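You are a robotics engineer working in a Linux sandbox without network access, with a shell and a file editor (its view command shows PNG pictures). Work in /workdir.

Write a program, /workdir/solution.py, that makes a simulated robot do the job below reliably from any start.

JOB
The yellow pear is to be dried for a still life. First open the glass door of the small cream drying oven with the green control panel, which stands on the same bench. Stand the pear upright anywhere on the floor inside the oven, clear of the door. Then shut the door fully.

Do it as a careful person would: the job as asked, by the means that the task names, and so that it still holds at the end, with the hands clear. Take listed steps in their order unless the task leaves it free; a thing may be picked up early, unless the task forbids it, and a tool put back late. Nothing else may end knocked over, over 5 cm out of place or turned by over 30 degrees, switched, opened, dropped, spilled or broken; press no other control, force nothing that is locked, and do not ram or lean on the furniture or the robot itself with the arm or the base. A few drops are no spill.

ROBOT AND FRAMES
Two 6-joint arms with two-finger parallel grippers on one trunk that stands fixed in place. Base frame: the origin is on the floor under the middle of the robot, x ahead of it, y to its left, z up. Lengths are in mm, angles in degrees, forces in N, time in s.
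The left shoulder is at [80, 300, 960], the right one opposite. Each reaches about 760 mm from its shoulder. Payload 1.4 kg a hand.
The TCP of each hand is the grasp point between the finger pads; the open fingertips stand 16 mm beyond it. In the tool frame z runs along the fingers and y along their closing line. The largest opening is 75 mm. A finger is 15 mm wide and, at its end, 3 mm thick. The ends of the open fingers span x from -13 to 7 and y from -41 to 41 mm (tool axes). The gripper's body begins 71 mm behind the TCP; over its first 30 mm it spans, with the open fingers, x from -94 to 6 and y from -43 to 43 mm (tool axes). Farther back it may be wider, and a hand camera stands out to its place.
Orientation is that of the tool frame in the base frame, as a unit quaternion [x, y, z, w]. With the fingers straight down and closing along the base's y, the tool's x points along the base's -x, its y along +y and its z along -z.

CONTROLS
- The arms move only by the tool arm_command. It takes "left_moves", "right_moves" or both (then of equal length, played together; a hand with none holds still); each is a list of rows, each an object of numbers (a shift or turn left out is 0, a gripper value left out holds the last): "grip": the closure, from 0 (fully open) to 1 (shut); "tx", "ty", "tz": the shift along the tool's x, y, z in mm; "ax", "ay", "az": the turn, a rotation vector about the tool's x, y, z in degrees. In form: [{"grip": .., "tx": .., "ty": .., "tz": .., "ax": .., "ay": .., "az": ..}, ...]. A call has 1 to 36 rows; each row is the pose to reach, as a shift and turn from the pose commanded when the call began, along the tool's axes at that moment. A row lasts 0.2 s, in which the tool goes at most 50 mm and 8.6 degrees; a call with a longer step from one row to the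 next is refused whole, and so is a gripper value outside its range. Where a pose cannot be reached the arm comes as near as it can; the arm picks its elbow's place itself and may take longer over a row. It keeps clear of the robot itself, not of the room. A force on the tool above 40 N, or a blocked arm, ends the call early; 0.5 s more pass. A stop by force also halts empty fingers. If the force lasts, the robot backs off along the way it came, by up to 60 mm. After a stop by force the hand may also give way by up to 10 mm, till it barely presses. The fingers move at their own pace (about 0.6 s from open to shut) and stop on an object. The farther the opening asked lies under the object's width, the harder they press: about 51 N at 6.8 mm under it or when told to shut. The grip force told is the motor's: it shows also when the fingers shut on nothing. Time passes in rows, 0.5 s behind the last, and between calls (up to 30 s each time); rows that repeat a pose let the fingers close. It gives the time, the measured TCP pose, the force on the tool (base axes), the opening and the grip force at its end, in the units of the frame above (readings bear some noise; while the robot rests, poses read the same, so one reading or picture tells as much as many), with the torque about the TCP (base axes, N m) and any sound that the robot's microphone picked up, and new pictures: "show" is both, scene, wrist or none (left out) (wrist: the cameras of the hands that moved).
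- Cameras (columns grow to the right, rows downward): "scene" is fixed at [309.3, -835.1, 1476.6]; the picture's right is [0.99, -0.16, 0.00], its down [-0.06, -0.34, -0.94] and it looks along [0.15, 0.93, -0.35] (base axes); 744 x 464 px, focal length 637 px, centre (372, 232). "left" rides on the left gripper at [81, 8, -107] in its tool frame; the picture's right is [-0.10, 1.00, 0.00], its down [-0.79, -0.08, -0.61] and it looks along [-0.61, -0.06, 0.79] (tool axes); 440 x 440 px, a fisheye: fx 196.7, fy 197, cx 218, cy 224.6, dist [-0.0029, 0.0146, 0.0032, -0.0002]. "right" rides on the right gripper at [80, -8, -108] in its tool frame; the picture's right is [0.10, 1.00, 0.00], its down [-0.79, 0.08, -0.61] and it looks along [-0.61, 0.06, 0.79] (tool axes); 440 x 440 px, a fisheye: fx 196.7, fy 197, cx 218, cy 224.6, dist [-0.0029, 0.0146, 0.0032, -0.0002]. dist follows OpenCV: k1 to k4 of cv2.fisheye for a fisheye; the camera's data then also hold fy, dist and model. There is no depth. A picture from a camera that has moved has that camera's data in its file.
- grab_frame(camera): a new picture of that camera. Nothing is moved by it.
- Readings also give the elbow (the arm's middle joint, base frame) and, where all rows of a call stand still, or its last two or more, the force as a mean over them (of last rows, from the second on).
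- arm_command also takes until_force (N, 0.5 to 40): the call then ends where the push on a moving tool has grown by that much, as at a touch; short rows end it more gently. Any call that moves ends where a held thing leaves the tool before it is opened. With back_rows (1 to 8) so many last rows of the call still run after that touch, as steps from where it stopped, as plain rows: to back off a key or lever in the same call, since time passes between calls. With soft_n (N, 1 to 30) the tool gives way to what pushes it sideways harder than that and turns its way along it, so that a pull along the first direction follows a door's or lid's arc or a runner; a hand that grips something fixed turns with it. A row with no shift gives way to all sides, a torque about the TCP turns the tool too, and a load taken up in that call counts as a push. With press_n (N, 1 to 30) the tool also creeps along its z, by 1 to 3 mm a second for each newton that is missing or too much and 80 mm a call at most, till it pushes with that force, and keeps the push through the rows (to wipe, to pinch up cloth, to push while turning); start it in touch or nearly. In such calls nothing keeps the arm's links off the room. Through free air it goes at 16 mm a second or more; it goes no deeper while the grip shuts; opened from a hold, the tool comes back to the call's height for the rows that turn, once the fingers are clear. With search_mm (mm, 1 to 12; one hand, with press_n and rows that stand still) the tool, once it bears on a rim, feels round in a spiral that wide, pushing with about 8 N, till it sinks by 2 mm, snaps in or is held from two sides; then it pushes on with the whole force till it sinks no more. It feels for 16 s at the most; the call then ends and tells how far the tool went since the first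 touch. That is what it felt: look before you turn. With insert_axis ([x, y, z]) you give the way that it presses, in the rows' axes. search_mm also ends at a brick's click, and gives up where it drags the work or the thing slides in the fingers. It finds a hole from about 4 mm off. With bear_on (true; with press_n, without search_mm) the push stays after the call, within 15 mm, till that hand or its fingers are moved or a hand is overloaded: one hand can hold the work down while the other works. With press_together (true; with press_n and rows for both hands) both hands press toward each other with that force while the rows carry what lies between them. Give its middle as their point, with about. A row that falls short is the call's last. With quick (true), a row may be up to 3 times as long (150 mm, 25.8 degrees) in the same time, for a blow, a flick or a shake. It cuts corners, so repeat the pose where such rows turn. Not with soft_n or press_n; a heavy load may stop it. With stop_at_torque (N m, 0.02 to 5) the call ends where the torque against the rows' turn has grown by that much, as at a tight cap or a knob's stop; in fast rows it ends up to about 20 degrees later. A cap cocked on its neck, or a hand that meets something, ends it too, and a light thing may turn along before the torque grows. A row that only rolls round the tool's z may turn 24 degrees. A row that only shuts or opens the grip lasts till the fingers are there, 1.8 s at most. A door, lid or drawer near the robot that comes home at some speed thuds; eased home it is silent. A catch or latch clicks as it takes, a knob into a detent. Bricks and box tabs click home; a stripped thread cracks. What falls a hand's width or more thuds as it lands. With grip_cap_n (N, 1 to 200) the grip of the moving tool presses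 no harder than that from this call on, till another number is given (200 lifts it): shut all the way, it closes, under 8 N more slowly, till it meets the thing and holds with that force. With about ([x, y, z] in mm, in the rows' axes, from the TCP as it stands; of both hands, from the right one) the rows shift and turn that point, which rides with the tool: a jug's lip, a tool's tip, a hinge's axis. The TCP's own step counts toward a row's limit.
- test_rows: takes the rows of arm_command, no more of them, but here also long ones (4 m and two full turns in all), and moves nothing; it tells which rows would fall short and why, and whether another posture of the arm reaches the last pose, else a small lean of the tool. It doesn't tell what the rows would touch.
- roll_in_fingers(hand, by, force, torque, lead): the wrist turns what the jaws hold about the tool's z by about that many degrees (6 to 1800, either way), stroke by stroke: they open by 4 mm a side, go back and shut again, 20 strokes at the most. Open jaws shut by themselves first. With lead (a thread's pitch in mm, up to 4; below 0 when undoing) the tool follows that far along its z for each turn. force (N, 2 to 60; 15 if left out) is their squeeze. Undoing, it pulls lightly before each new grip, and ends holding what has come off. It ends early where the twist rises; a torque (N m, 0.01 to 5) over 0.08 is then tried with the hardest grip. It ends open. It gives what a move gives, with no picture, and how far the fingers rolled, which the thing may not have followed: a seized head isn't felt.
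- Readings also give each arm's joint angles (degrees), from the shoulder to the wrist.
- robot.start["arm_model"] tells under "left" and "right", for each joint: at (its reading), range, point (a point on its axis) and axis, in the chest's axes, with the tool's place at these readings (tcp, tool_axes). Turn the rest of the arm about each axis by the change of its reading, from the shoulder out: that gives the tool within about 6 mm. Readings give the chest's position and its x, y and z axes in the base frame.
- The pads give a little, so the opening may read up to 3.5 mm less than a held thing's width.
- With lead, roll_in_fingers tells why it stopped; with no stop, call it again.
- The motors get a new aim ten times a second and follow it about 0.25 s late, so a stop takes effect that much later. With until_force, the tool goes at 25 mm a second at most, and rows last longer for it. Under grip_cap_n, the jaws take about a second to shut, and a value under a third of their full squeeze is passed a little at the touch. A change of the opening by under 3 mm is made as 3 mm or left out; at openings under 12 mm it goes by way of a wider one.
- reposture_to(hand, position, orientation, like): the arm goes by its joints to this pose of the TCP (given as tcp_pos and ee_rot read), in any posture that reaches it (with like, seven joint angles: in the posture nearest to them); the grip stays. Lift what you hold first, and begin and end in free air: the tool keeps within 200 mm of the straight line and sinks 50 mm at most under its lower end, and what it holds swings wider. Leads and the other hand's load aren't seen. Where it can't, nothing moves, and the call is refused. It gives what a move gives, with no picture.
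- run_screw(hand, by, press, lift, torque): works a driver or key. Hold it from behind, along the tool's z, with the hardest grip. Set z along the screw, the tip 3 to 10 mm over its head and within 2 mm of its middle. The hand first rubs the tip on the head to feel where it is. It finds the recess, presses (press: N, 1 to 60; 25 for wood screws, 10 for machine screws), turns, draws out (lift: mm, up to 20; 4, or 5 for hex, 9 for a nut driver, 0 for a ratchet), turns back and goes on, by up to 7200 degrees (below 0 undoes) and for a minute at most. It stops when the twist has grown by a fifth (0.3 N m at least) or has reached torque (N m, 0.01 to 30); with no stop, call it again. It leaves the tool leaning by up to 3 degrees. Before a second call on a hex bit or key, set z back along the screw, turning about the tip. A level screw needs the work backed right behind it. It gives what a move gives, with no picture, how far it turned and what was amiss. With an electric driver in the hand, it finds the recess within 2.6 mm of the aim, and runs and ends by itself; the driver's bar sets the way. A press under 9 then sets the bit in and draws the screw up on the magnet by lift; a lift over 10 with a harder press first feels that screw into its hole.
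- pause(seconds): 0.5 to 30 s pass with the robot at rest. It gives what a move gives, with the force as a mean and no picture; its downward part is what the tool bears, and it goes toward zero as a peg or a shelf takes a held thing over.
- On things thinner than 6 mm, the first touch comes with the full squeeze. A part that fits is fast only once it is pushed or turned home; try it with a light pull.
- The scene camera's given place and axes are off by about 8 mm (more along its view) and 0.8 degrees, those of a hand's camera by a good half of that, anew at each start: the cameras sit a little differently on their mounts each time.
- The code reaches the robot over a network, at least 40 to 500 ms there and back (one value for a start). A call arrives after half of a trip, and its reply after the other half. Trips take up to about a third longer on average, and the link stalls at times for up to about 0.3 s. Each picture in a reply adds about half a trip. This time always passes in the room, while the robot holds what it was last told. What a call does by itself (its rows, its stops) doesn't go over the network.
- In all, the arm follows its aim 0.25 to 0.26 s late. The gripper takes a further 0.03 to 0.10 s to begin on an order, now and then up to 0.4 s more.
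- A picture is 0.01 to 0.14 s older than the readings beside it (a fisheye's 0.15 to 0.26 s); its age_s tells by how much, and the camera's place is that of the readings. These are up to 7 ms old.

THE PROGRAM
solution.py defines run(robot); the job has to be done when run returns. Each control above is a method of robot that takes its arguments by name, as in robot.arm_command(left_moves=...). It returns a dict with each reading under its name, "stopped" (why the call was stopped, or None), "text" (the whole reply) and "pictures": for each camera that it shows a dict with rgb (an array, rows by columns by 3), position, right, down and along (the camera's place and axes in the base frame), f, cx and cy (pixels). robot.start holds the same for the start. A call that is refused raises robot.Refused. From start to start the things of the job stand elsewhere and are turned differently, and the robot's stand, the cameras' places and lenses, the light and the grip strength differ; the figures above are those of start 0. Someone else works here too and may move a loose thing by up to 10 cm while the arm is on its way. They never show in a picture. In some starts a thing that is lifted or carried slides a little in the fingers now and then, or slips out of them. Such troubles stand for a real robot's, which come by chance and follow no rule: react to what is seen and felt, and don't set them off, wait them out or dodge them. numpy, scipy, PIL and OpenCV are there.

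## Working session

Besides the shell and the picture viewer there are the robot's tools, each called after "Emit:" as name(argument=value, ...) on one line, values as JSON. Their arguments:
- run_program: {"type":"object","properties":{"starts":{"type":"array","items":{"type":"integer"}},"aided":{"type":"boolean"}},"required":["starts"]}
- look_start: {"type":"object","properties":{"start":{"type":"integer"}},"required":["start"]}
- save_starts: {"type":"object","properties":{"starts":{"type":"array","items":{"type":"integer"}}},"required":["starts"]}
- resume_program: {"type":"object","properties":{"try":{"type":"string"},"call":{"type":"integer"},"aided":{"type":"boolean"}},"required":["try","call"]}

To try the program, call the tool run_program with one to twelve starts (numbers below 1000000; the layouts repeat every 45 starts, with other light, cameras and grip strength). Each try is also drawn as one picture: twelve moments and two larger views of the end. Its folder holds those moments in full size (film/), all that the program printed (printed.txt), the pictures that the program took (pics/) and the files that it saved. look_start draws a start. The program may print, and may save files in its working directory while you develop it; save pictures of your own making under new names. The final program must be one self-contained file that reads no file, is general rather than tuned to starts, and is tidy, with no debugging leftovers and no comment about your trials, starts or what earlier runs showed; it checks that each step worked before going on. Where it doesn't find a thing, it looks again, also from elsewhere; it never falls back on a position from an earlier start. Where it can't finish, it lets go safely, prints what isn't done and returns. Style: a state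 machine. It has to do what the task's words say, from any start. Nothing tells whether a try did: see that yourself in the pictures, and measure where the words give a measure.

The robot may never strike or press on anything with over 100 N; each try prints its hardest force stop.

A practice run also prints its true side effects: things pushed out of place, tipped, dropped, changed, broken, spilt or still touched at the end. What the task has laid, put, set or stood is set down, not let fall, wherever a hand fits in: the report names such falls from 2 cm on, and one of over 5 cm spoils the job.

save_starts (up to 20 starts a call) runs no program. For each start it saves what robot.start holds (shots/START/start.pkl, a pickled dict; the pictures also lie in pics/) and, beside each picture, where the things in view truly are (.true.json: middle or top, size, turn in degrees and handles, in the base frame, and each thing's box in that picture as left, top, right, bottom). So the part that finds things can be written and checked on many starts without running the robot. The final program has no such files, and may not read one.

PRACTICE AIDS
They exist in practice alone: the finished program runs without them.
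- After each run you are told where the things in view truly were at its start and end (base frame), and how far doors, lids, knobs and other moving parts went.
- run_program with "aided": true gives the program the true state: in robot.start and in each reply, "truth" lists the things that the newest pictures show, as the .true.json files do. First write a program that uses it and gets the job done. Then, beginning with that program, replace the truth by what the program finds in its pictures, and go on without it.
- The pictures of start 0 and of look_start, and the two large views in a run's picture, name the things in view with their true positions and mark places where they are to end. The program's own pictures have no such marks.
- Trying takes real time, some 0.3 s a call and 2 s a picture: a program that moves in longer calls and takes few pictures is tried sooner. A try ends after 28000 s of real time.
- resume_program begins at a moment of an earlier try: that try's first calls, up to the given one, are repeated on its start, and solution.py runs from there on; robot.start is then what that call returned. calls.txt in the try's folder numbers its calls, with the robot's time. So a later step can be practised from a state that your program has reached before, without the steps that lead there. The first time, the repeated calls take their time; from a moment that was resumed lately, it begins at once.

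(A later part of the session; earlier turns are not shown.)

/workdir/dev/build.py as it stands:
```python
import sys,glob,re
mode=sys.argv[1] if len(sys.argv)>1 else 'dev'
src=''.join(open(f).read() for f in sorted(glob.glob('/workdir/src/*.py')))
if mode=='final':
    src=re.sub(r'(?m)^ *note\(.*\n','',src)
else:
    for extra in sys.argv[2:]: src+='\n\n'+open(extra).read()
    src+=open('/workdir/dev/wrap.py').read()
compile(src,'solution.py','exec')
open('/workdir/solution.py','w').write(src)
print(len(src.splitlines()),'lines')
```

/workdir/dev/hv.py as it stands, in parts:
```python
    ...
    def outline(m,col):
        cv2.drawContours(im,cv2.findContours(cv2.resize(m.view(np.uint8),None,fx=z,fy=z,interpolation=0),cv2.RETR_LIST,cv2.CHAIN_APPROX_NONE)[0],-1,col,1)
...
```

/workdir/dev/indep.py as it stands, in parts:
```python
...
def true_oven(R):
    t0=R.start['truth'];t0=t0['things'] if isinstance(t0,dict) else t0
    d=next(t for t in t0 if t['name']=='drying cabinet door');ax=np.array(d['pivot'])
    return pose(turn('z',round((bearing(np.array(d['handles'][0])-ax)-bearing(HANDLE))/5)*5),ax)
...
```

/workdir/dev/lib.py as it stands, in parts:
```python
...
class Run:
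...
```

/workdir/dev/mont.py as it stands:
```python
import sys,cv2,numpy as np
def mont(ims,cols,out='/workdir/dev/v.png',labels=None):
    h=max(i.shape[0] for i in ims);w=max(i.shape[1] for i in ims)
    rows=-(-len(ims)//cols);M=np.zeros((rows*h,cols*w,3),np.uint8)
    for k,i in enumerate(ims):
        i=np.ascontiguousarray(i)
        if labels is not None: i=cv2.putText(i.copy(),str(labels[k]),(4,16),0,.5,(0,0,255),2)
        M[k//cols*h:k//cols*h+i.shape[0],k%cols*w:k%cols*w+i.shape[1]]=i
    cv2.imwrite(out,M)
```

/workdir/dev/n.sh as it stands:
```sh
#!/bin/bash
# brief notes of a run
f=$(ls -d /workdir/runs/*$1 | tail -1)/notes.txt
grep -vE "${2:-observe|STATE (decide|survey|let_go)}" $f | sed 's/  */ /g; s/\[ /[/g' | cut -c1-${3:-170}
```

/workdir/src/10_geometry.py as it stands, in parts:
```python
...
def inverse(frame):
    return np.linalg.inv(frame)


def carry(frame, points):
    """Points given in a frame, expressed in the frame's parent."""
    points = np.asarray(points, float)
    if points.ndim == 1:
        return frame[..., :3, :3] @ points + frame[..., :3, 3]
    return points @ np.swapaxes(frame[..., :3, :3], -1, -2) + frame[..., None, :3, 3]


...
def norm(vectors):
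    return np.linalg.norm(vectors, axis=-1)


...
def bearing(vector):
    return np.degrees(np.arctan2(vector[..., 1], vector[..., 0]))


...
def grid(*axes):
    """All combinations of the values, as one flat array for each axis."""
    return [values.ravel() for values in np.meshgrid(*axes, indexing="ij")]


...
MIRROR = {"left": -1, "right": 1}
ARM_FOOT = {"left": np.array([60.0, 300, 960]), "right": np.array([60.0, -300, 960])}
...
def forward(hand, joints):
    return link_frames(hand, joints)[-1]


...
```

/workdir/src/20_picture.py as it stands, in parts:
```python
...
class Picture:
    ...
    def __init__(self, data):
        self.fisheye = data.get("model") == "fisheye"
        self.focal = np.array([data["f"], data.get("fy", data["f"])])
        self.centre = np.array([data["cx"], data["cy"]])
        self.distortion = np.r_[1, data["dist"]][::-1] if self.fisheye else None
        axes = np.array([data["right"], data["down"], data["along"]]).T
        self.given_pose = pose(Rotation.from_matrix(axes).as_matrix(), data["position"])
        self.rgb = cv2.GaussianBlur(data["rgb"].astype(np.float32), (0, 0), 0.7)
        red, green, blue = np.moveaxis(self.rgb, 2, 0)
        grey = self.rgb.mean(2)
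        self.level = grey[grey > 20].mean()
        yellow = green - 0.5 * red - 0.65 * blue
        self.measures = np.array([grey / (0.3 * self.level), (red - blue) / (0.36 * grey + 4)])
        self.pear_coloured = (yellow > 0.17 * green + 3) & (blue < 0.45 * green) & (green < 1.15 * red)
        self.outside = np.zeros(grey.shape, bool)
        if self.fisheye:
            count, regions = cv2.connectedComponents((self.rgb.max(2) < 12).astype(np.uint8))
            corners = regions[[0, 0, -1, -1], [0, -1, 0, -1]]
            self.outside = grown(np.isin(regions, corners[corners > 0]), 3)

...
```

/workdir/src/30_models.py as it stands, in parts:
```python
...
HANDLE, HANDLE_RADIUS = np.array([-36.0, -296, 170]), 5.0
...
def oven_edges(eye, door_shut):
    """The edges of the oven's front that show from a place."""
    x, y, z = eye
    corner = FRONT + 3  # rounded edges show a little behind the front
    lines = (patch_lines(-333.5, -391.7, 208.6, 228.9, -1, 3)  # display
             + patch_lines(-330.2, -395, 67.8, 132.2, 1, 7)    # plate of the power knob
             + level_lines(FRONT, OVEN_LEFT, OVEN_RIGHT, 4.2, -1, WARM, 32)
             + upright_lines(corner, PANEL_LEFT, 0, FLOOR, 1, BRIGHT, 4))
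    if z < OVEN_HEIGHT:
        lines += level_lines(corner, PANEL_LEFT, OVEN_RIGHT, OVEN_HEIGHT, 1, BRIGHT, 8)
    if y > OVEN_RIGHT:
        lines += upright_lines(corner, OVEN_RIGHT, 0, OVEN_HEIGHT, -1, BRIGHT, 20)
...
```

```bash
cd /workdir; dev/n.sh 026_start72 "observe|STATE|door|wanted|down|lower|unloaded|stroke" 150 | head -40
```

```text
[12] sight [(459, '[-170.6 -331.7 30.2]', 0), (498, '[-179.8 -329.4 32.2]', 0)] 0 0 TRUE [-176.1 -333.4 29.5] 0 0.0
[15] sight [(233, '[-180.1 -326.9 31.5]', 0)] 0 0 TRUE [-176.1 -333.4 29.5] 0 0.0
[17] sight [(183, '[-177.3 -328.6 30.5]', 0)] 0 0 TRUE [-176.1 -333.4 29.5] 0 0.0
[20] gripped 61.6 17.4 [-0.9 -0.7 2.3] 0.0
[22] held 61.6 0.0 TRUE [-178.1 -333.4 51.5] 1 0.0
[22] placing [-218.8 -323.5 30.8] 0 [126. 127. 126. 127. 126. 127. 126.]
[24] held 61.6 0.0 TRUE [-215.1 -330.3 56.5] 0 0.0
[24] placing [-218.8 -323.5 30.8] 0 [126. 127. 126. 127. 126. 127. 126.]
[33] sight [(182, '[-212.4 -329.6 31.2]', 0)] 0 0 TRUE [-213.1 -332.3 30.5] 0 0.0
[37] sight [(428, '[-209.6 -332.5 31.7]', 0), (476, '[-210.4 -330. 31. ]', 0)] 0 0 TRUE [-213.1 -332.3 30.5] 0 0.0
[53] sight [(427, '[-209.8 -332.8 31.1]', 0), (477, '[-209.9 -331.5 31.5]', 0)] 0 0 TRUE [-213.1 -332.3 30.5] 0 102.3
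[56] sight [(242, '[-216.2 -328.9 31. ]', 0)] 0 0 TRUE [-213.1 -332.3 30.5] 0 102.3
[58] sight [(182, '[-213.9 -328.5 31. ]', 0)] 0 0 TRUE [-213.1 -332.3 30.5] 0 102.3
[61] gripped 62.7 17.4 [2.1 1.1 1.5] 0.0
[63] held 62.7 0.0 TRUE [-215.1 -331.3 47.5] 1 102.3
[63] placing [79.2 -164.8 82.5] 0 [128. 122. 129. -1. 125. -1. 115.]
[64] !! ['carry_pear', 'travel'] stopped in row 5 (left hand): the held thing left the tool; the commanded pose is now the measured one
[73] sight [(441, '[-201. -317.8 30.9]', 0), (469, '[-207.1 -316.5 31.7]', 0)] 0 0 TRUE [-207.1 -319.3 30.5] 0 102.3
[76] sight [(234, '[-210.4 -317.5 31.3]', 0)] 0 0 TRUE [-207.1 -319.3 30.5] 0 102.3
[78] sight [(183, '[-207.1 -316.4 31.1]', 0)] 0 0 TRUE [-207.1 -319.3 30.5] 0 102.3
[81] gripped 61.4 16.5 [-0.5 1. 2.1] 0.0
[83] held 61.4 0.0 TRUE [-208.1 -319.3 50.5] 1 102.3
[83] placing [77.8 -145. 80.3] 0 [128. 127. 124. 119. 121. -1. -1.]
[84] !! ['carry_pear', 'travel'] stopped in row 9 (left hand): the held thing left the tool; the commanded pose is now the measured one
[93] sight [(466, '[-171.3 -267.1 31.1]', 58), (489, '[-170.5 -268.9 31.6]', 58)] 57 -94 TRUE [-176. -285.4 21.5] 57 102.3
[96] sight [(179, '[-173.5 -268.3 31.4]', 0)] 57 -94 TRUE [-176. -285.4 21.5] 57 102.3
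[99] gripped 62.7 17.7 [-3.2 -0.3 2.6] 57.26061240110882
[101] held 62.7 0.0 TRUE [-176. -286.4 52.5] 58 102.3
[101] placing [-233.9 -323.3 27.6] 0 [126. 127. 126. 126. 126. 125. 126.]
[104] held 62.7 0.0 TRUE [-230.1 -329.2 57.5] 0 102.3
[104] placing [-233.9 -323.3 27.6] 0 [126. 127. 126. 126. 126. 125. 126.]
[116] sight [(415, '[-226.2 -331.3 32. ]', 0), (465, '[-226.4 -327.8 31.1]', 0)] 0 0 TRUE [-229.1 -330.2 30.5] 0 102.3
[119] sight [(237, '[-230.7 -325.8 31. ]', 0)] 0 0 TRUE [-229.1 -330.2 30.5] 0 102.3
[121] sight [(180, '[-230.7 -324.4 31.3]', 0)] 0 0 TRUE [-229.1 -330.2 30.5] 0 102.3
[124] gripped 62.7 17.9 [-2.8 0.6 2.9] 0.0
[126] held 62.7 0.0 TRUE [-228.1 -330.2 53.5] 1 102.3
[126] placing [86.4 -164.4 78.4] 0 [127. 120. 127. -1. 123. -1. 117.]
[128] held 62.7 0.0 TRUE [-47.5 -143.8 101.5] 0 102.3
[128] placing [86.4 -164.4 78.4] 0 [127. 120. 127. -1. 123. -1. 117.]
[130] held 62.7 0.0 TRUE [87.4 -165.3 105.5] 1 102.3
```

Emit:
run_program(starts=[76,77,78,79,80,81,82], aided=true)

```text
start 76: the program ran to its end; ended at 267 s after 97 calls; force stops 0; side effects: none; picture: runs/027_start76/film.png
truly, at the start (base frame, mm): drying cabinet door middle [690.0, 114.0, 1050.0], turned to 0.0 degrees (shut 0.0, open 115.0); pear middle [524.0, -61.0, 928.0], turned -4.0 degrees; hare transfer film middle [451.0, -325.0, 880.0], turned -90.0 degrees; bird film negative middle [456.0, 285.0, 880.0], turned -91.0 degrees; cream coaster blank middle [456.0, -210.0, 882.0], turned -90.0 degrees; boat transfer film middle [451.0, -435.0, 880.0], turned -90.0 degrees; cyanotype sheet middle [461.0, 460.0, 880.0], turned -90.0 degrees; white coaster blank middle [478.0, -548.0, 882.0], turned 0.0 degrees; plate bench left drawer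 middle [609.0, -158.0, 760.0], slid to 0.0 (shut 0.0, open 360.0); orange polymer plate middle [461.0, 640.0, 881.0], turned -88.0 degrees; heat press die middle [656.0, -450.0, 964.0], slid to 0.0 (shut 0.0, open 24.0); plate bench far left drawer middle [609.0, 527.0, 760.0], slid to 0.0 (shut 0.0, open 360.0); heat press power switch middle [576.0, -588.0, 920.0], turned to 0.0 degrees (shut 0.0, open 90.0); screen squeegee middle [458.0, -670.0, 891.0], turned -90.0 degrees; exposure unit start button middle [626.0, 550.0, 975.0], slid to -0.0 (shut 0.0, open 4.0); heat press middle [689.0, -492.0, 990.0], turned -90.0 degrees
truly, at the end (base frame, mm): drying cabinet door middle [690.0, 114.0, 1050.0], turned to 0.0 degrees (shut 0.0, open 115.0); pear middle [765.0, 112.0, 979.0], turned -4.0 degrees; cream coaster blank middle [456.0, -210.0, 882.0], turned -90.0 degrees; bird film negative middle [456.0, 285.0, 880.0], turned -91.0 degrees; hare transfer film middle [451.0, -325.0, 880.0], turned -90.0 degrees; boat transfer film middle [451.0, -435.0, 880.0], turned -90.0 degrees; cyanotype sheet middle [461.0, 460.0, 880.0], turned -90.0 degrees; heat press lever middle [593.0, -450.0, 1194.0], turned to -0.0 degrees (shut 0.0, open 42.0)
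truly, parts that move: drying cabinet door turns from 0 (shut) to 115 (open) degrees: 0 at the start, 0 to 103 on the way, 0 at the end; plate bench left drawer slides from 0 (shut) to 360 (open) mm: 0 at the start, 0 to 0 on the way, 0 at the end; heat press die slides from 0 (shut) to 24 (open) mm: 0 at the start, 0 to 0 on the way, 0 at the end; plate bench far left drawer slides from 0 (shut) to 360 (open) mm: 0 at the start, 0 to 0 on the way, 0 at the end; heat press power switch turns from 0 (shut) to 90 (open) degrees: 0 at the start, 0 to 0 on the way, 0 at the end; exposure unit start button slides from 0 (shut) to 4 (open) mm: -0 at the start, -0 to -0 on the way, -0 at the end; drying cabinet power switch turns from 0 (shut) to 90 (open) degrees: 0 at the start, 0 to 0 on the way, 0 at the end; heat press lever turns from 0 (shut) to 42 (open) degrees: -0 at the start, -0 to -0 on the way, -0 at the end
Done: the pear stands in the oven and the door is shut.

start 77: the program ran to its end; ended at 228 s after 70 calls; force stops 0; side effects: none; picture: runs/027_start77/film.png
truly, at the start (base frame, mm): drying cabinet door middle [690.0, 114.0, 1050.0], turned to 0.0 degrees (shut 0.0, open 115.0); pear middle [462.0, -101.0, 928.0], turned 50.0 degrees; hare transfer film middle [451.0, -325.0, 880.0], turned -90.0 degrees; bird film negative middle [456.0, 285.0, 880.0], turned -91.0 degrees; cream coaster blank middle [456.0, -210.0, 882.0], turned -90.0 degrees; boat transfer film middle [451.0, -435.0, 880.0], turned -90.0 degrees; cyanotype sheet middle [461.0, 460.0, 880.0], turned -90.0 degrees; white coaster blank middle [478.0, -548.0, 882.0], turned 0.0 degrees; plate bench left drawer middle [609.0, -158.0, 760.0], slid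 to 0.0 (shut 0.0, open 360.0); orange polymer plate middle [461.0, 640.0, 881.0], turned -88.0 degrees; heat press die middle [656.0, -450.0, 964.0], slid to 0.0 (shut 0.0, open 24.0); heat press power switch middle [576.0, -588.0, 920.0], turned to 0.0 degrees (shut 0.0, open 90.0); screen squeegee middle [458.0, -670.0, 891.0], turned -90.0 degrees; plate bench far left drawer middle [609.0, 527.0, 760.0], slid to 0.0 (shut 0.0, open 360.0); exposure unit start button middle [626.0, 550.0, 975.0], slid to -0.0 (shut 0.0, open 4.0); heat press middle [689.0, -492.0, 990.0], turned -90.0 degrees
truly, at the end (base frame, mm): drying cabinet door middle [690.0, 114.0, 1050.0], turned to 0.0 degrees (shut 0.0, open 115.0); pear middle [763.0, 111.0, 979.0], turned 51.0 degrees; cream coaster blank middle [456.0, -210.0, 882.0], turned -90.0 degrees; bird film negative middle [456.0, 285.0, 880.0], turned -91.0 degrees; hare transfer film middle [451.0, -325.0, 880.0], turned -90.0 degrees; boat transfer film middle [451.0, -435.0, 880.0], turned -90.0 degrees; cyanotype sheet middle [461.0, 460.0, 880.0], turned -90.0 degrees; heat press lever middle [593.0, -450.0, 1194.0], turned to -0.0 degrees (shut 0.0, open 42.0)
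truly, parts that move: drying cabinet door turns from 0 (shut) to 115 (open) degrees: 0 at the start, 0 to 102.3 on the way, 0 at the end; plate bench left drawer slides from 0 (shut) to 360 (open) mm: 0 at the start, 0 to 0 on the way, 0 at the end; heat press die slides from 0 (shut) to 24 (open) mm: 0 at the start, 0 to 0 on the way, 0 at the end; heat press power switch turns from 0 (shut) to 90 (open) degrees: 0 at the start, 0 to 0 on the way, 0 at the end; plate bench far left drawer slides from 0 (shut) to 360 (open) mm: 0 at the start, 0 to 0 on the way, 0 at the end; exposure unit start button slides from 0 (shut) to 4 (open) mm: -0 at the start, -0 to -0 on the way, -0 at the end; drying cabinet power switch turns from 0 (shut) to 90 (open) degrees: 0 at the start, 0 to 0 on the way, 0 at the end; heat press lever turns from 0 (shut) to 42 (open) degrees: -0 at the start, -0 to -0 on the way, -0 at the end
Done: the pear stands in the oven and the door is shut.

start 78: the program ran to its end; ended at 269 s after 94 calls; force stops 0; side effects: none; picture: runs/027_start78/film.png
truly, at the start (base frame, mm): drying cabinet door middle [690.0, 114.0, 1050.0], turned to 0.0 degrees (shut 0.0, open 115.0); pear middle [511.0, 60.0, 928.0], turned 145.0 degrees; hare transfer film middle [451.0, -325.0, 880.0], turned -90.0 degrees; bird film negative middle [456.0, 285.0, 880.0], turned -91.0 degrees; cream coaster blank middle [456.0, -210.0, 882.0], turned -90.0 degrees; boat transfer film middle [451.0, -435.0, 880.0], turned -90.0 degrees; cyanotype sheet middle [461.0, 460.0, 880.0], turned -90.0 degrees; white coaster blank middle [478.0, -548.0, 882.0], turned 0.0 degrees; plate bench left drawer middle [609.0, -158.0, 760.0],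 slid to 0.0 (shut 0.0, open 360.0); orange polymer plate middle [461.0, 640.0, 881.0], turned -88.0 degrees; heat press die middle [656.0, -450.0, 964.0], slid to 0.0 (shut 0.0, open 24.0); heat press power switch middle [576.0, -588.0, 920.0], turned to 0.0 degrees (shut 0.0, open 90.0); plate bench far left drawer middle [609.0, 527.0, 760.0], slid to 0.0 (shut 0.0, open 360.0); screen squeegee middle [458.0, -670.0, 891.0], turned -90.0 degrees; exposure unit start button middle [626.0, 550.0, 975.0], slid to -0.0 (shut 0.0, open 4.0); heat press middle [689.0, -492.0, 990.0], turned -90.0 degrees
truly, at the end (base frame, mm): drying cabinet door middle [690.0, 114.0, 1050.0], turned to 0.0 degrees (shut 0.0, open 115.0); pear middle [768.0, 107.0, 979.0], turned 140.0 degrees; cream coaster blank middle [456.0, -210.0, 882.0], turned -90.0 degrees; bird film negative middle [456.0, 285.0, 880.0], turned -91.0 degrees; hare transfer film middle [451.0, -325.0, 880.0], turned -90.0 degrees; boat transfer film middle [451.0, -435.0, 880.0], turned -90.0 degrees; cyanotype sheet middle [461.0, 460.0, 880.0], turned -90.0 degrees; heat press lever middle [593.0, -450.0, 1194.0], turned to -0.0 degrees (shut 0.0, open 42.0)
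truly, parts that move: drying cabinet door turns from 0 (shut) to 115 (open) degrees: 0 at the start, 0 to 103.2 on the way, 0 at the end; plate bench left drawer slides from 0 (shut) to 360 (open) mm: 0 at the start, 0 to 0 on the way, 0 at the end; heat press die slides from 0 (shut) to 24 (open) mm: 0 at the start, 0 to 0 on the way, 0 at the end; heat press power switch turns from 0 (shut) to 90 (open) degrees: 0 at the start, 0 to 0 on the way, 0 at the end; plate bench far left drawer slides from 0 (shut) to 360 (open) mm: 0 at the start, 0 to 0 on the way, 0 at the end; exposure unit start button slides from 0 (shut) to 4 (open) mm: -0 at the start, -0 to -0 on the way, -0 at the end; drying cabinet power switch turns from 0 (shut) to 90 (open) degrees: 0 at the start, 0 to 0 on the way, 0 at the end; heat press lever turns from 0 (shut) to 42 (open) degrees: -0 at the start, -0 to -0 on the way, -0 at the end
Done: the pear stands in the oven and the door is shut.

start 79: the program ran to its end; ended at 222 s after 73 calls; force stops 0; side effects: none; picture: runs/027_start79/film.png
truly, at the start (base frame, mm): drying cabinet door middle [690.0, 114.0, 1050.0], turned to 0.0 degrees (shut 0.0, open 115.0); pear middle [433.0, -63.0, 928.0], turned -136.0 degrees; hare transfer film middle [451.0, -325.0, 880.0], turned -90.0 degrees; bird film negative middle [456.0, 285.0, 880.0], turned -91.0 degrees; cream coaster blank middle [456.0, -210.0, 882.0], turned -90.0 degrees; boat transfer film middle [451.0, -435.0, 880.0], turned -90.0 degrees; cyanotype sheet middle [461.0, 460.0, 880.0], turned -90.0 degrees; white coaster blank middle [478.0, -548.0, 882.0], turned 0.0 degrees; plate bench left drawer middle [609.0, -158.0, 760.0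], slid to 0.0 (shut 0.0, open 360.0); orange polymer plate middle [461.0, 640.0, 881.0], turned -88.0 degrees; heat press die middle [656.0, -450.0, 964.0], slid to 0.0 (shut 0.0, open 24.0); heat press power switch middle [576.0, -588.0, 920.0], turned to 0.0 degrees (shut 0.0, open 90.0); screen squeegee middle [458.0, -670.0, 891.0], turned -90.0 degrees; plate bench far left drawer middle [609.0, 527.0, 760.0], slid to 0.0 (shut 0.0, open 360.0); exposure unit start button middle [626.0, 550.0, 975.0], slid to -0.0 (shut 0.0, open 4.0); heat press middle [689.0, -492.0, 990.0], turned -90.0 degrees
truly, at the end (base frame, mm): drying cabinet door middle [690.0, 114.0, 1050.0], turned to 0.0 degrees (shut 0.0, open 115.0); pear middle [777.0, 133.0, 979.0], turned -100.0 degrees; drying cabinet floor top [830.0, 120.0, 930.0], turned -90.0 degrees; bird film negative middle [456.0, 285.0, 880.0], turned -91.0 degrees; cream coaster blank middle [456.0, -210.0, 882.0], turned -90.0 degrees; hare transfer film middle [451.0, -325.0, 880.0], turned -90.0 degrees; cyanotype sheet middle [461.0, 460.0, 880.0], turned -90.0 degrees; boat transfer film middle [451.0, -435.0, 880.0], turned -90.0 degrees; heat press lever middle [593.0, -450.0, 1194.0], turned to -0.0 degrees (shut 0.0, open 42.0)
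truly, parts that move: drying cabinet door turns from 0 (shut) to 115 (open) degrees: 0 at the start, 0 to 106.5 on the way, 0 at the end; plate bench left drawer slides from 0 (shut) to 360 (open) mm: 0 at the start, 0 to 0 on the way, 0 at the end; heat press die slides from 0 (shut) to 24 (open) mm: 0 at the start, 0 to 0 on the way, 0 at the end; heat press power switch turns from 0 (shut) to 90 (open) degrees: 0 at the start, 0 to 0 on the way, 0 at the end; plate bench far left drawer slides from 0 (shut) to 360 (open) mm: 0 at the start, 0 to 0 on the way, 0 at the end; exposure unit start button slides from 0 (shut) to 4 (open) mm: -0 at the start, -0 to -0 on the way, -0 at the end; drying cabinet power switch turns from 0 (shut) to 90 (open) degrees: 0 at the start, 0 to 0 on the way, 0 at the end; heat press lever turns from 0 (shut) to 42 (open) degrees: -0 at the start, -0 to -0 on the way, -0 at the end
Done: the pear stands in the oven and the door is shut.

start 80: the program ran to its end; ended at 228 s after 76 calls; force stops 0; side effects: none; picture: runs/027_start80/film.png
truly, at the start (base frame, mm): drying cabinet door middle [690.0, 114.0, 1050.0], turned to 0.0 degrees (shut 0.0, open 115.0); pear middle [474.0, -80.0, 928.0], turned 20.0 degrees; hare transfer film middle [451.0, -325.0, 880.0], turned -90.0 degrees; bird film negative middle [456.0, 285.0, 880.0], turned -91.0 degrees; cream coaster blank middle [456.0, -210.0, 882.0], turned -90.0 degrees; boat transfer film middle [451.0, -435.0, 880.0], turned -90.0 degrees; cyanotype sheet middle [461.0, 460.0, 880.0], turned -90.0 degrees; white coaster blank middle [478.0, -548.0, 882.0], turned 0.0 degrees; plate bench left drawer middle [609.0, -158.0, 760.0],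 slid to 0.0 (shut 0.0, open 360.0); orange polymer plate middle [461.0, 640.0, 881.0], turned -88.0 degrees; heat press die middle [656.0, -450.0, 964.0], slid to 0.0 (shut 0.0, open 24.0); heat press power switch middle [576.0, -588.0, 920.0], turned to 0.0 degrees (shut 0.0, open 90.0); plate bench far left drawer middle [609.0, 527.0, 760.0], slid to 0.0 (shut 0.0, open 360.0); screen squeegee middle [458.0, -670.0, 891.0], turned -90.0 degrees; exposure unit start button middle [626.0, 550.0, 975.0], slid to -0.0 (shut 0.0, open 4.0); heat press middle [689.0, -492.0, 990.0], turned -90.0 degrees
truly, at the end (base frame, mm): drying cabinet door middle [690.0, 114.0, 1050.0], turned to 0.0 degrees (shut 0.0, open 115.0); pear middle [770.0, 134.0, 979.0], turned 31.0 degrees; bird film negative middle [456.0, 285.0, 880.0], turned -91.0 degrees; cream coaster blank middle [456.0, -210.0, 882.0], turned -90.0 degrees; hare transfer film middle [451.0, -325.0, 880.0], turned -90.0 degrees; cyanotype sheet middle [461.0, 460.0, 880.0], turned -90.0 degrees; boat transfer film middle [451.0, -435.0, 880.0], turned -90.0 degrees; heat press lever middle [593.0, -450.0, 1194.0], turned to -0.0 degrees (shut 0.0, open 42.0)
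truly, parts that move: drying cabinet door turns from 0 (shut) to 115 (open) degrees: 0 at the start, 0 to 103 on the way, 0 at the end; plate bench left drawer slides from 0 (shut) to 360 (open) mm: 0 at the start, 0 to 0 on the way, 0 at the end; heat press die slides from 0 (shut) to 24 (open) mm: 0 at the start, 0 to 0 on the way, 0 at the end; heat press power switch turns from 0 (shut) to 90 (open) degrees: 0 at the start, 0 to 0 on the way, 0 at the end; plate bench far left drawer slides from 0 (shut) to 360 (open) mm: 0 at the start, 0 to 0 on the way, 0 at the end; exposure unit start button slides from 0 (shut) to 4 (open) mm: -0 at the start, -0 to -0 on the way, -0 at the end; drying cabinet power switch turns from 0 (shut) to 90 (open) degrees: 0 at the start, 0 to 0 on the way, 0 at the end; heat press lever turns from 0 (shut) to 42 (open) degrees: -0 at the start, -0 to -0 on the way, -0 at the end
Done: the pear stands in the oven and the door is shut.

start 81: the program ran to its end; ended at 304 s after 103 calls; force stops 0; side effects: none; picture: runs/027_start81/film.png
truly, at the start (base frame, mm): drying cabinet door middle [690.0, 114.0, 1050.0], turned to 0.0 degrees (shut 0.0, open 115.0); pear middle [521.0, -69.0, 928.0], turned 131.0 degrees; hare transfer film middle [451.0, -325.0, 880.0], turned -90.0 degrees; bird film negative middle [456.0, 285.0, 880.0], turned -91.0 degrees; cream coaster blank middle [456.0, -210.0, 882.0], turned -90.0 degrees; boat transfer film middle [451.0, -435.0, 880.0], turned -90.0 degrees; cyanotype sheet middle [461.0, 460.0, 880.0], turned -90.0 degrees; white coaster blank middle [478.0, -548.0, 882.0], turned 0.0 degrees; plate bench left drawer middle [609.0, -158.0, 760.0],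 slid to 0.0 (shut 0.0, open 360.0); orange polymer plate middle [461.0, 640.0, 881.0], turned -88.0 degrees; heat press die middle [656.0, -450.0, 964.0], slid to 0.0 (shut 0.0, open 24.0); heat press power switch middle [576.0, -588.0, 920.0], turned to 0.0 degrees (shut 0.0, open 90.0); plate bench far left drawer middle [609.0, 527.0, 760.0], slid to 0.0 (shut 0.0, open 360.0); screen squeegee middle [458.0, -670.0, 891.0], turned -90.0 degrees; exposure unit start button middle [626.0, 550.0, 975.0], slid to -0.0 (shut 0.0, open 4.0); heat press middle [689.0, -492.0, 990.0], turned -90.0 degrees
truly, at the end (base frame, mm): drying cabinet door middle [690.0, 114.0, 1050.0], turned to 0.0 degrees (shut 0.0, open 115.0); pear middle [778.0, 133.0, 979.0], turned 140.0 degrees; drying cabinet floor top [830.0, 120.0, 930.0], turned -90.0 degrees; cream coaster blank middle [456.0, -210.0, 882.0], turned -90.0 degrees; bird film negative middle [456.0, 285.0, 880.0], turned -91.0 degrees; hare transfer film middle [451.0, -325.0, 880.0], turned -90.0 degrees; boat transfer film middle [451.0, -435.0, 880.0], turned -90.0 degrees; cyanotype sheet middle [461.0, 460.0, 880.0], turned -90.0 degrees; heat press lever middle [593.0, -450.0, 1194.0], turned to -0.0 degrees (shut 0.0, open 42.0)
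truly, parts that move: drying cabinet door turns from 0 (shut) to 115 (open) degrees: 0 at the start, 0 to 103.5 on the way, 0 at the end; plate bench left drawer slides from 0 (shut) to 360 (open) mm: 0 at the start, 0 to 0 on the way, 0 at the end; heat press die slides from 0 (shut) to 24 (open) mm: 0 at the start, 0 to 0 on the way, 0 at the end; heat press power switch turns from 0 (shut) to 90 (open) degrees: 0 at the start, 0 to 0 on the way, 0 at the end; plate bench far left drawer slides from 0 (shut) to 360 (open) mm: 0 at the start, 0 to 0 on the way, 0 at the end; exposure unit start button slides from 0 (shut) to 4 (open) mm: -0 at the start, -0 to -0 on the way, -0 at the end; drying cabinet power switch turns from 0 (shut) to 90 (open) degrees: 0 at the start, 0 to 0 on the way, 0 at the end; heat press lever turns from 0 (shut) to 42 (open) degrees: -0 at the start, -0 to -0 on the way, -0 at the end
Setback in take_pear: the pear is elsewhere than it was seen before
Done: the pear stands in the oven and the door is shut.

start 82: the program ran to its end; ended at 404 s after 135 calls; force stops 0; side effects: none; picture: runs/027_start82/film.png
truly, at the start (base frame, mm): drying cabinet door middle [690.0, 114.0, 1050.0], turned to 0.0 degrees (shut 0.0, open 115.0); pear middle [569.0, -79.0, 928.0], turned -116.0 degrees; hare transfer film middle [451.0, -325.0, 880.0], turned -90.0 degrees; bird film negative middle [456.0, 285.0, 880.0], turned -91.0 degrees; cream coaster blank middle [456.0, -210.0, 882.0], turned -90.0 degrees; boat transfer film middle [451.0, -435.0, 880.0], turned -90.0 degrees; cyanotype sheet middle [461.0, 460.0, 880.0], turned -90.0 degrees; white coaster blank middle [478.0, -548.0, 882.0], turned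 0.0 degrees; plate bench left drawer middle [609.0, -158.0, 760.0], slid to 0.0 (shut 0.0, open 360.0); orange polymer plate middle [461.0, 640.0, 881.0], turned -88.0 degrees; heat press die middle [656.0, -450.0, 964.0], slid to 0.0 (shut 0.0, open 24.0); heat press power switch middle [576.0, -588.0, 920.0], turned to 0.0 degrees (shut 0.0, open 90.0); plate bench far left drawer middle [609.0, 527.0, 760.0], slid to 0.0 (shut 0.0, open 360.0); screen squeegee middle [458.0, -670.0, 891.0], turned -90.0 degrees; exposure unit start button middle [626.0, 550.0, 975.0], slid to -0.0 (shut 0.0, open 4.0); heat press middle [689.0, -492.0, 990.0], turned -90.0 degrees
truly, at the end (base frame, mm): drying cabinet door middle [690.0, 114.0, 1050.0], turned to 0.0 degrees (shut 0.0, open 115.0); pear middle [778.0, 135.0, 979.0], turned -103.0 degrees; drying cabinet floor top [830.0, 120.0, 930.0], turned -90.0 degrees; cream coaster blank middle [456.0, -210.0, 882.0], turned -90.0 degrees; bird film negative middle [456.0, 285.0, 880.0], turned -91.0 degrees; hare transfer film middle [451.0, -325.0, 880.0], turned -90.0 degrees; boat transfer film middle [451.0, -435.0, 880.0], turned -90.0 degrees; cyanotype sheet middle [461.0, 460.0, 880.0], turned -90.0 degrees; heat press lever middle [593.0, -450.0, 1194.0], turned to -0.0 degrees (shut 0.0, open 42.0)
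truly, parts that move: drying cabinet door turns from 0 (shut) to 115 (open) degrees: 0 at the start, 0 to 103.5 on the way, 0 at the end; plate bench left drawer slides from 0 (shut) to 360 (open) mm: 0 at the start, 0 to 0 on the way, 0 at the end; heat press die slides from 0 (shut) to 24 (open) mm: 0 at the start, 0 to 0 on the way, 0 at the end; heat press power switch turns from 0 (shut) to 90 (open) degrees: 0 at the start, 0 to 0 on the way, 0 at the end; plate bench far left drawer slides from 0 (shut) to 360 (open) mm: 0 at the start, 0 to 0 on the way, 0 at the end; exposure unit start button slides from 0 (shut) to 4 (open) mm: -0 at the start, -0 to -0 on the way, -0 at the end; drying cabinet power switch turns from 0 (shut) to 90 (open) degrees: 0 at the start, 0 to 0 on the way, 0 at the end; heat press lever turns from 0 (shut) to 42 (open) degrees: -0 at the start, -0 to -0 on the way, -0 at the end
Setback in take_pear: the pear is elsewhere than it was seen before
Done: the pear stands in the oven and the door is shut.
```

```bash
cd /workdir; cat dev/stands.py | head -20; python - <<'E'
import sys;sys.path.insert(0,'/workdir/dev')
from lib import *
from indep import true_oven
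R=Run('023_start6');O=true_oven(R);print(O[:3,3],bearing(O[:3,0]))
t=R.start['truth'];t=t['things'] if isinstance(t,dict) else t
print([carry(inverse(O),x['centre']) for x in t if x['name']=='pear'])
for h in MIRROR:
    f=carry(inverse(O),ARM_FOOT[h]);print(h,f)
    for y in (-50,-100,-158,-220,-266): print('  ',y,[round(norm(np.array([x,y,80])-f)) for x in (25,35,50)])
    print('  handle',norm(HANDLE-f))
q=np.array(grid([0],np.arange(60,115,1),[18,14],np.arange(-40,40,2),[90],[0])).T
T=forward('left',q);ok=abs(T[:,2,3]-(O[2,3]+80))<6
r=T[ok,0,3]-60;i=np.argsort(-r)[:3];print(r[i],q[ok][i],np.degrees(np.arcsin(-T[ok][i,2,2])))
print({h:[j['range'] for j in R.start['arm_model'][h]['joints']] for h in ['left']} if 'joints' in R.start['arm_model']['left'] else R.start['arm_model']['left'])
E
dev/n.sh 023_start6 | head
```

```text
import sys;sys.path.insert(0,'/workdir/dev')
from lib import *
STANDS={'std':(684,278,0),'std+':(706,264,-1),'std-':(672,287,1.4),'16':(684,228,0),'16+':(706,214,-1),'1':(684,-122,0),'20':(684,478,0),'18':(634,628,0),'21':(751,-358,-45)}
def spaces(name,door=0,pear=None):
    x,y,yaw=STANDS[name];O=pose(turn('z',yaw),(x,y,879));sp=[]
    for h in MIRROR:
        o=OTHER[h];sp.append(Space(h,O,np.concatenate(arm_spheres(o,solve_joints(o,look(O,o)),75)),75,door,pear))
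    return sp
def look(O,o):
    tg=carry(O,(-100,-250,0));return pose(turn('z',np.clip(bearing(tg-ARM_FOOT[o]),-45,45)),ARM_FOOT[o])@pose(pointing(0,30),(230,0,160))
if __name__=='__main__':
  for name in STANDS:
    t=time.time();sp=spaces(name);w=opening_needed(sp,0);t1=time.time()-t
    st=OVEN_SITE.way_station(spaces(name,w),STANDING_SITE,LEVEL_GRASPS);t2=time.time()-t
    tu=st and st.way_station(spaces(name,w),LYING_SITE,ALL_GRASPS);t3=time.time()-t
    print(name,w and round(w),st and len(st.pears),len(STANDING_SITE.pears),tu and len(tu.pears),len(LYING_SITE.pears),f'{t1:.1f} {t2:.1f} {t3:.1f}')
[834. 128. 880.] 0.0
[array([-159., -304.,   48.])]
left [-774.  172.   80.]
   -50 [829, 839, 853]
   -100 [844, 854, 868]
   -158 [864, 874, 888]
   -220 [890, 899, 912]
   -266 [911, 920, 933]
  handle 878.503272617695
right [-774. -428.   80.]
   -50 [884, 893, 907]
   -100 [864, 873, 887]
   -158 [843, 853, 867]
   -220 [826, 835, 850]
   -266 [815, 825, 840]
  handle 755.0946960481182
[780.5 780.4 780.4] [[  0  90  14 -24  90   0]
 [  0  90  14 -26  90   0]
 [  0  89  14 -22  90   0]] [-10. -12.  -9.]
{'at': [-0.28, 26.78, 0.0, 93.23, 60.18, 89.53, -0.36], 'range': [[-148.0, 173.0], [-88.0, 118.0], [0.0, 0.0], [2.0, 175.0], [-88.0, 88.0], [2.0, 178.0], [-118.0, 118.0]], 'point': [[60.0, 300.0, -40.9], [80.0, 300.1, 0.0], [80.0, 300.1, 0.0], [199.0, 300.6, 235.7], [441.1, 301.8, 165.1], [480.4, 302.0, 90.9], [440.7, 301.6, 55.8]], 'axis': [[0.0, 0.0, -1.0], [-0.0048, 1.0, 0.0], [0.0, 0.0, 0.0], [-0.0048, 1.0, 0.0], [-0.0048, 1.0, 0.0], [1.0, 0.0048, -0.0034], [0.0033, 0.0081, 1.0]], 'slides': [False, False, False, False, False, False, False], 'tcp': [396.3, 300.6, -75.1], 'tool_axes': [[-1.0, 0.0015, 0.0033], [0.0015, 1.0, -0.0081], [-0.0033, -0.0081, -1.0]]}
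[0] STATE find_oven 0.0
[12] door seen 0.0 expected 0.0
[12] sight [(706, '[-159.1 -302.1 33.7]', 0), (582, '[-146.8 -300.3 30.3]', 0)] TRUE [-160. -303.5 29.5] 0 0.0
[12] cpu 9
```

View /workdir/runs/023_start6/film.png

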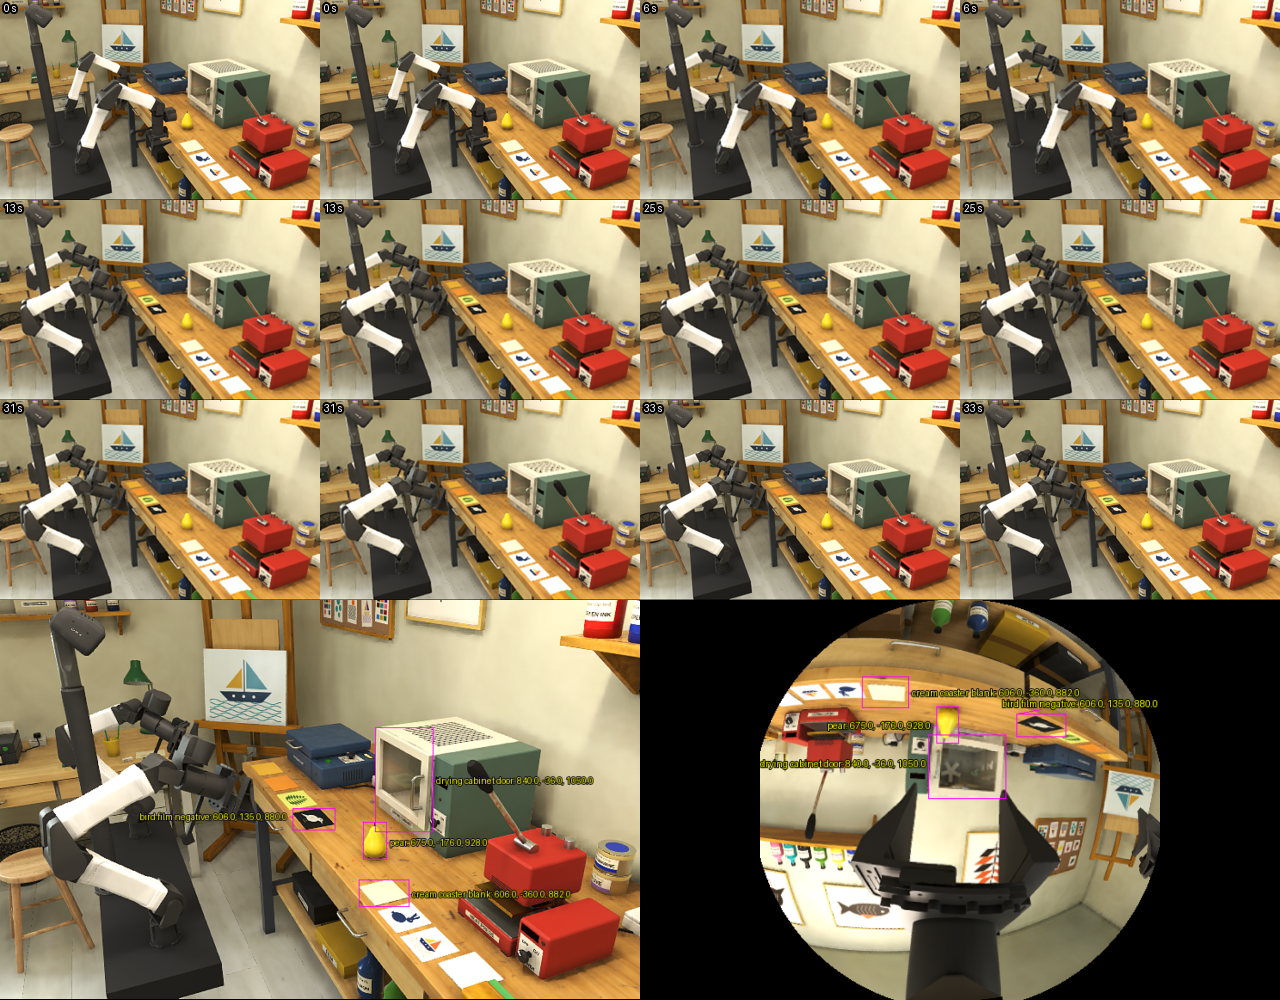

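```bash
cd /workdir; cat > src/00_head.py <<'E'
"""Opens the drying oven, stands the pear inside and shuts the door.

The hand cameras find the oven by its edges and the pear by its colour and outline.
Each view of the oven also corrects the readings of the soft arms. All moves are
planned in the oven's frame, clear of the bench, the oven, the door and the robot.

The state machine (class Job) looks, decides on one step, does it and looks again:

    find_oven -> survey (-> search_pear) -> decide
    decide -> take_handle -> swing_door -> let_go -> survey
    decide -> take_pear -> carry_pear -> set_pear_down -> survey
    any setback -> recover -> let_go -> survey

A pear that is in the door's way, or has fallen over, is first stood beside the door's sweep.
Lengths are in mm, angles in degrees, forces in N.
"""

E
python dev/build.py final; python -m pyflakes solution.py 2>&1 | head; awk 'length>120{print FILENAME": "FNR": "length}' solution.py
python - <<'E'
import re,ast,collections
s=open('/workdir/solution.py').read();t=ast.parse(s)
words=collections.Counter(re.findall(r'[A-Za-z_]\w*',s))
names=set()
for n in ast.walk(t):
    if isinstance(n,(ast.FunctionDef,ast.ClassDef)): names.add(n.name)
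    if isinstance(n,ast.Name) and isinstance(n.ctx,ast.Store): names.add(n.id)
    if isinstance(n,ast.Attribute) and isinstance(n.ctx,ast.Store): names.add(n.attr)
print('once:',[n for n in names if words[n]==1])
for f in ast.walk(t):
    if isinstance(f,ast.FunctionDef):
        st={n.id for n in ast.walk(f) if isinstance(n,ast.Name) and isinstance(n.ctx,ast.Store)}|{a.arg for a in f.args.args}
        ld={n.id for n in ast.walk(f) if isinstance(n,ast.Name) and isinstance(n.ctx,ast.Load)}
        u=st-ld-{'_','self'}
        if u: print(f.name,u)
E
grep -n "note\|open(\|pickle\|truth" solution.py; sed -n '/^# ---.* the job/,$p' solution.py | sed -n 1,140p
```

```text
1597 lines
python3.13: No module named pyflakes
once: []
oven_edges {'x'}
__init__ {'count'}
follow {'lead'}
# ------------------------------------------------------------------- the job

OTHER = {"left": "right", "right": "left"}
PEAR_GRIP = 20  # N: enough to carry the pear, and gentle on it
BENCH_LIFT, OVEN_LIFT = 26.0, 18.0
LEAST_HOLD = 20.0  # the fingers stand wider apart than this while they hold any part of the pear
NARROWINGS, SLIDES = (0, 11, 31, 38), (0, 25, 44, 57)  # how far they close as it sinks between them
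SMALL_SLIDE, MOST_SLIDE = 8.0, 24.0
FAR = 330.0
MOST_STATES, MOST_SETBACKS = 90, 10


class Impossible(Exception):
    """The job can't be finished."""


class Job:
    """The state machine: each state is a method that returns the next state."""

    def __init__(self, robot):
        self.robot, self.calibration = robot, Calibration(robot.start)
        self.arms = {hand: Arm(robot, hand, self.calibration) for hand in MIRROR}
        self.oven_found, self.door, self.pressed_home = False, 0.0, True
        self.pear, self.sightings, self.views = None, [], {}
        self.held = self.as_gripped = self.grip_width = None
        self.busy = self.stroke = self.transfer = self.site = None
        for hand in MIRROR:
            self.calibration.see_fingers(View(robot.start, hand))

    def run(self):
        state, setbacks = self.find_oven, 0
        try:
            for _ in range(MOST_STATES):
                try:
                    state = state()
                except (Setback, self.robot.Refused) as setback:
                    print(f"Setback in {state.__name__}: {setback}")
                    state, setbacks = self.recover, setbacks + 1
                if state is None:
                    return print("Done: the pear stands in the oven and the door is shut.")
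                if setbacks > MOST_SETBACKS and not self.holds_pear():
                    break
            raise Impossible("too many tries have failed")
        except Impossible as reason:
            self.give_up(reason)

    # ---- looking and getting about

    def space(self, hand, **changes):
        other = self.arms[OTHER[hand]]
        spheres = np.concatenate(arm_spheres(other.hand, other.joints(), FULL_OPENING))
        return Space(hand, self.calibration.oven(), spheres, self.arms[hand].opening(),
                     self.door, self.pear, self.held)._replace(**changes)

    def spaces(self, **changes):
        return [self.space(hand, **changes) for hand in MIRROR]

    def lookout(self, hand, heading, slope=30):
        """The arm drawn in and raised, its camera facing this way."""
        tool = pose(turn("z", heading), ARM_FOOT[hand]) @ pose(pointing(0, slope), (230, 0, 160))
        return inverse(self.calibration.oven()) @ tool

    def travel(self, arm, goal, speed=FAST, headroom=200):
        for margin in (22, 12, 6):
            way = self.space(arm.hand).route(arm.aimed_tool(), goal, headroom, margin)
            if way is not None:
                arm.trim[:] = 0
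                return arm.go(way, speed if margin > 20 else min(speed, CAREFUL))
        raise Setback(f"no free way for the {arm.hand} arm")

    def withdraw(self, arm):
        target = carry(self.calibration.oven(), (-100, -250, 0))
        goal = self.lookout(arm.hand, np.clip(bearing(target - ARM_FOOT[arm.hand]), -45, 45))
        if extent(difference(goal, arm.tool())) > 30:
            self.travel(arm, goal)
            arm.synchronise()

    def observe(self, arm):
        view = arm.look()
        self.calibration.see_oven(view, self.door)
        return view

    def sight_pear(self, views):
        """The resting pear's pose from the nearest of the views that show it, or None.
        A view from afar only confirms the known pose, unless it clearly differs."""
        new = sorted(filter(None, (see_pear(self.calibration, view) for view in views)), key=Sighting.distance)
        if not new:
            return None
        earlier = [old for old in self.sightings if norm(old.pear[:3, 3] - new[0].pear[:3, 3]) < 60]
        self.sightings = (new + earlier)[:4]
        pear, distance = agreed_pose(self.sightings), new[0].distance()
        if distance > FAR and self.pear is not None and displacement(pear, self.pear) < 0.06 * distance:
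            return self.pear
        return pear

    def pear_is_in(self):
        return (self.pear is not None and lean(self.pear) < 15 and in_oven(self.pear[:3, 3])
                and self.pear[0, 3] > FRONT + PEAR_RADIUS + 2)

    def holds_pear(self):
        return self.held is not None and self.busy.opening() > LEAST_HOLD

    def feel_slide(self):
        """How far the held pear has sunk between the fingers; its pose in the hand follows that."""
        slide, tool = np.interp(self.grip_width - self.busy.opening(), NARROWINGS, SLIDES), self.busy.tool()
        self.held = inverse(tool) @ shifted(tool @ self.as_gripped, -slide * Z_AXIS)
        return slide

    # ---- states

    def find_oven(self):
        for arm in self.arms.values():
            raised = pose(pointing(0, 72), ARM_FOOT[arm.hand] + (235, 0, 45))
            arm.go(straight(arm.aimed_tool(), raised, self.lookout(arm.hand, 0)), FAST)
            arm.synchronise()
        for heading in (0, 40, -40):
            for arm in self.arms.values():
                if heading:
                    arm.go_straight(self.lookout(arm.hand, heading), FAST)
            self.oven_found = self.calibration.find_oven([arm.look() for arm in self.arms.values()])
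            if self.oven_found:
                return self.survey
        raise Impossible("the oven wasn't found")

    def survey(self):
        """With both hands clear, sees how the door and the pear stand."""
        for arm in sorted(self.arms.values(), key=lambda arm: arm is not self.busy):
            self.withdraw(arm)
        self.busy = None
        self.views = {hand: self.observe(arm) for hand, arm in self.arms.items()}
        seen = see_door(self.calibration, self.views.values(), self.door)
        if seen is not None and abs(seen - self.door) > 3:
            self.door, self.pressed_home = seen, False
        if self.pear_is_in() and self.door < 60:
            return self.decide
        pear = self.sight_pear(self.views.values())
        if pear is None:
            return self.search_pear
        self.pear = pear
        return self.decide
```

```bash
cd /workdir; python - <<'E'
import re
def sub(f,a,b):
    s=open(f).read();assert s.count(a)==1,(f,a);open(f,'w').write(s.replace(a,b))
sub('src/30_models.py','    x, y, z = eye\n','    _, y, z = eye\n')
sub('src/20_picture.py','count, regions = cv2.connectedComponents((self.rgb.max(2) < 12).astype(np.uint8))','regions = cv2.connectedComponents((self.rgb.max(2) < 12).astype(np.uint8))[1]')
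E
cat dev/chain.py
```

```text
# kinematic dry run of the recovery chain
import sys;sys.path.insert(0,'/workdir/dev')
from stands import *
rng=np.random.default_rng(int(sys.argv[1]));N=int(sys.argv[2]);mode=sys.argv[3]
names=sys.argv[4:] or ['std']
def route(sp,a,b,hr):
    for m in (22,12,6):
        w=sp.route(a,b,hr,m)
        if w is not None: return f'{m}/{len(w)}'
    return 'NOWAY'
for k in range(N):
    name=names[k%len(names)];w=opening_needed(spaces(name),0)
    door=w if rng.random()<.6 else 0
    while True:
        spot=np.r_[rng.uniform(-280,-100),rng.uniform(-470,-200),BELLY]
        hd=rng.uniform(0,360)
        pear=lying(spot,hd) if mode=='lie' else pose(position=spot)
        if door or True: break
    s=f'{name} door{door:.0f} {spot[:2].round()} h{hd:.0f}:';t=time.time()
    for step in range(6):
        tr=OVEN_SITE.transfer(spaces(name,w),pear,LEVEL_GRASPS)
        if tr and door!=w and clear_of_door(pear): door=w;s+=' open'
        elif not(tr and door==w): tr=bench_transfer(spaces(name,door),w,pear)
        if tr is None:
            if door>0 and clear_of_door(pear) and bench_transfer(spaces(name,0),w,pear): door=0;s+=' shut';continue
            s+=' STUCK';break
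        sp=next(q for q in spaces(name,door,pear) if q.hand==tr.hand)
        held=inverse(tr.pick)@pear
        r0=route(sp,inverse(sp.oven)@look(sp.oven,sp.hand),backed(tr.pick,60),200)
        g=inverse(held);g=pose(turn("z", -bearing(np.cross(g[:3, 1], Z_AXIS))))@g
        T,m=tr.site.placings(sp,g[None]);place=T[0]
        c=sp._replace(pear=None,held=held,opening=63);up=shifted(tr.pick,26*Z_AXIS)
        pitch=np.degrees(np.arctan2(-g[2,2],g[0,2]))
        if tr.site is OVEN_SITE:
            before = shifted(place, 20 * Z_AXIS - (place[0, 3] + 50) * place[:3, 2] * [1, 1, 0] / place[0, 2])
            s+=f' | {tr.hand[0]} p{pitch:.0f} oven {r0} {route(c,up,before,0)} {route(c,before,shifted(place,18*Z_AXIS),0)}';break
        pear=place@held
        s+=f' | {tr.hand[0]} p{pitch:.0f} {"stand" if lean(pear)<20 else "lay"} {pear[:2,3].round()} {r0} {route(c,up,shifted(place,26*Z_AXIS),20)}'
        sp_=pear[:3,3]+np.r_[rng.normal(0,4,2),0]
        pear=pose(position=sp_) if lean(pear)<20 else lying(sp_,bearing(pear[:3,2])+rng.normal(0,5))
    print(s.replace('. ',' ').replace('.]',']'),f'{time.time()-t:.0f}s',flush=True)
```

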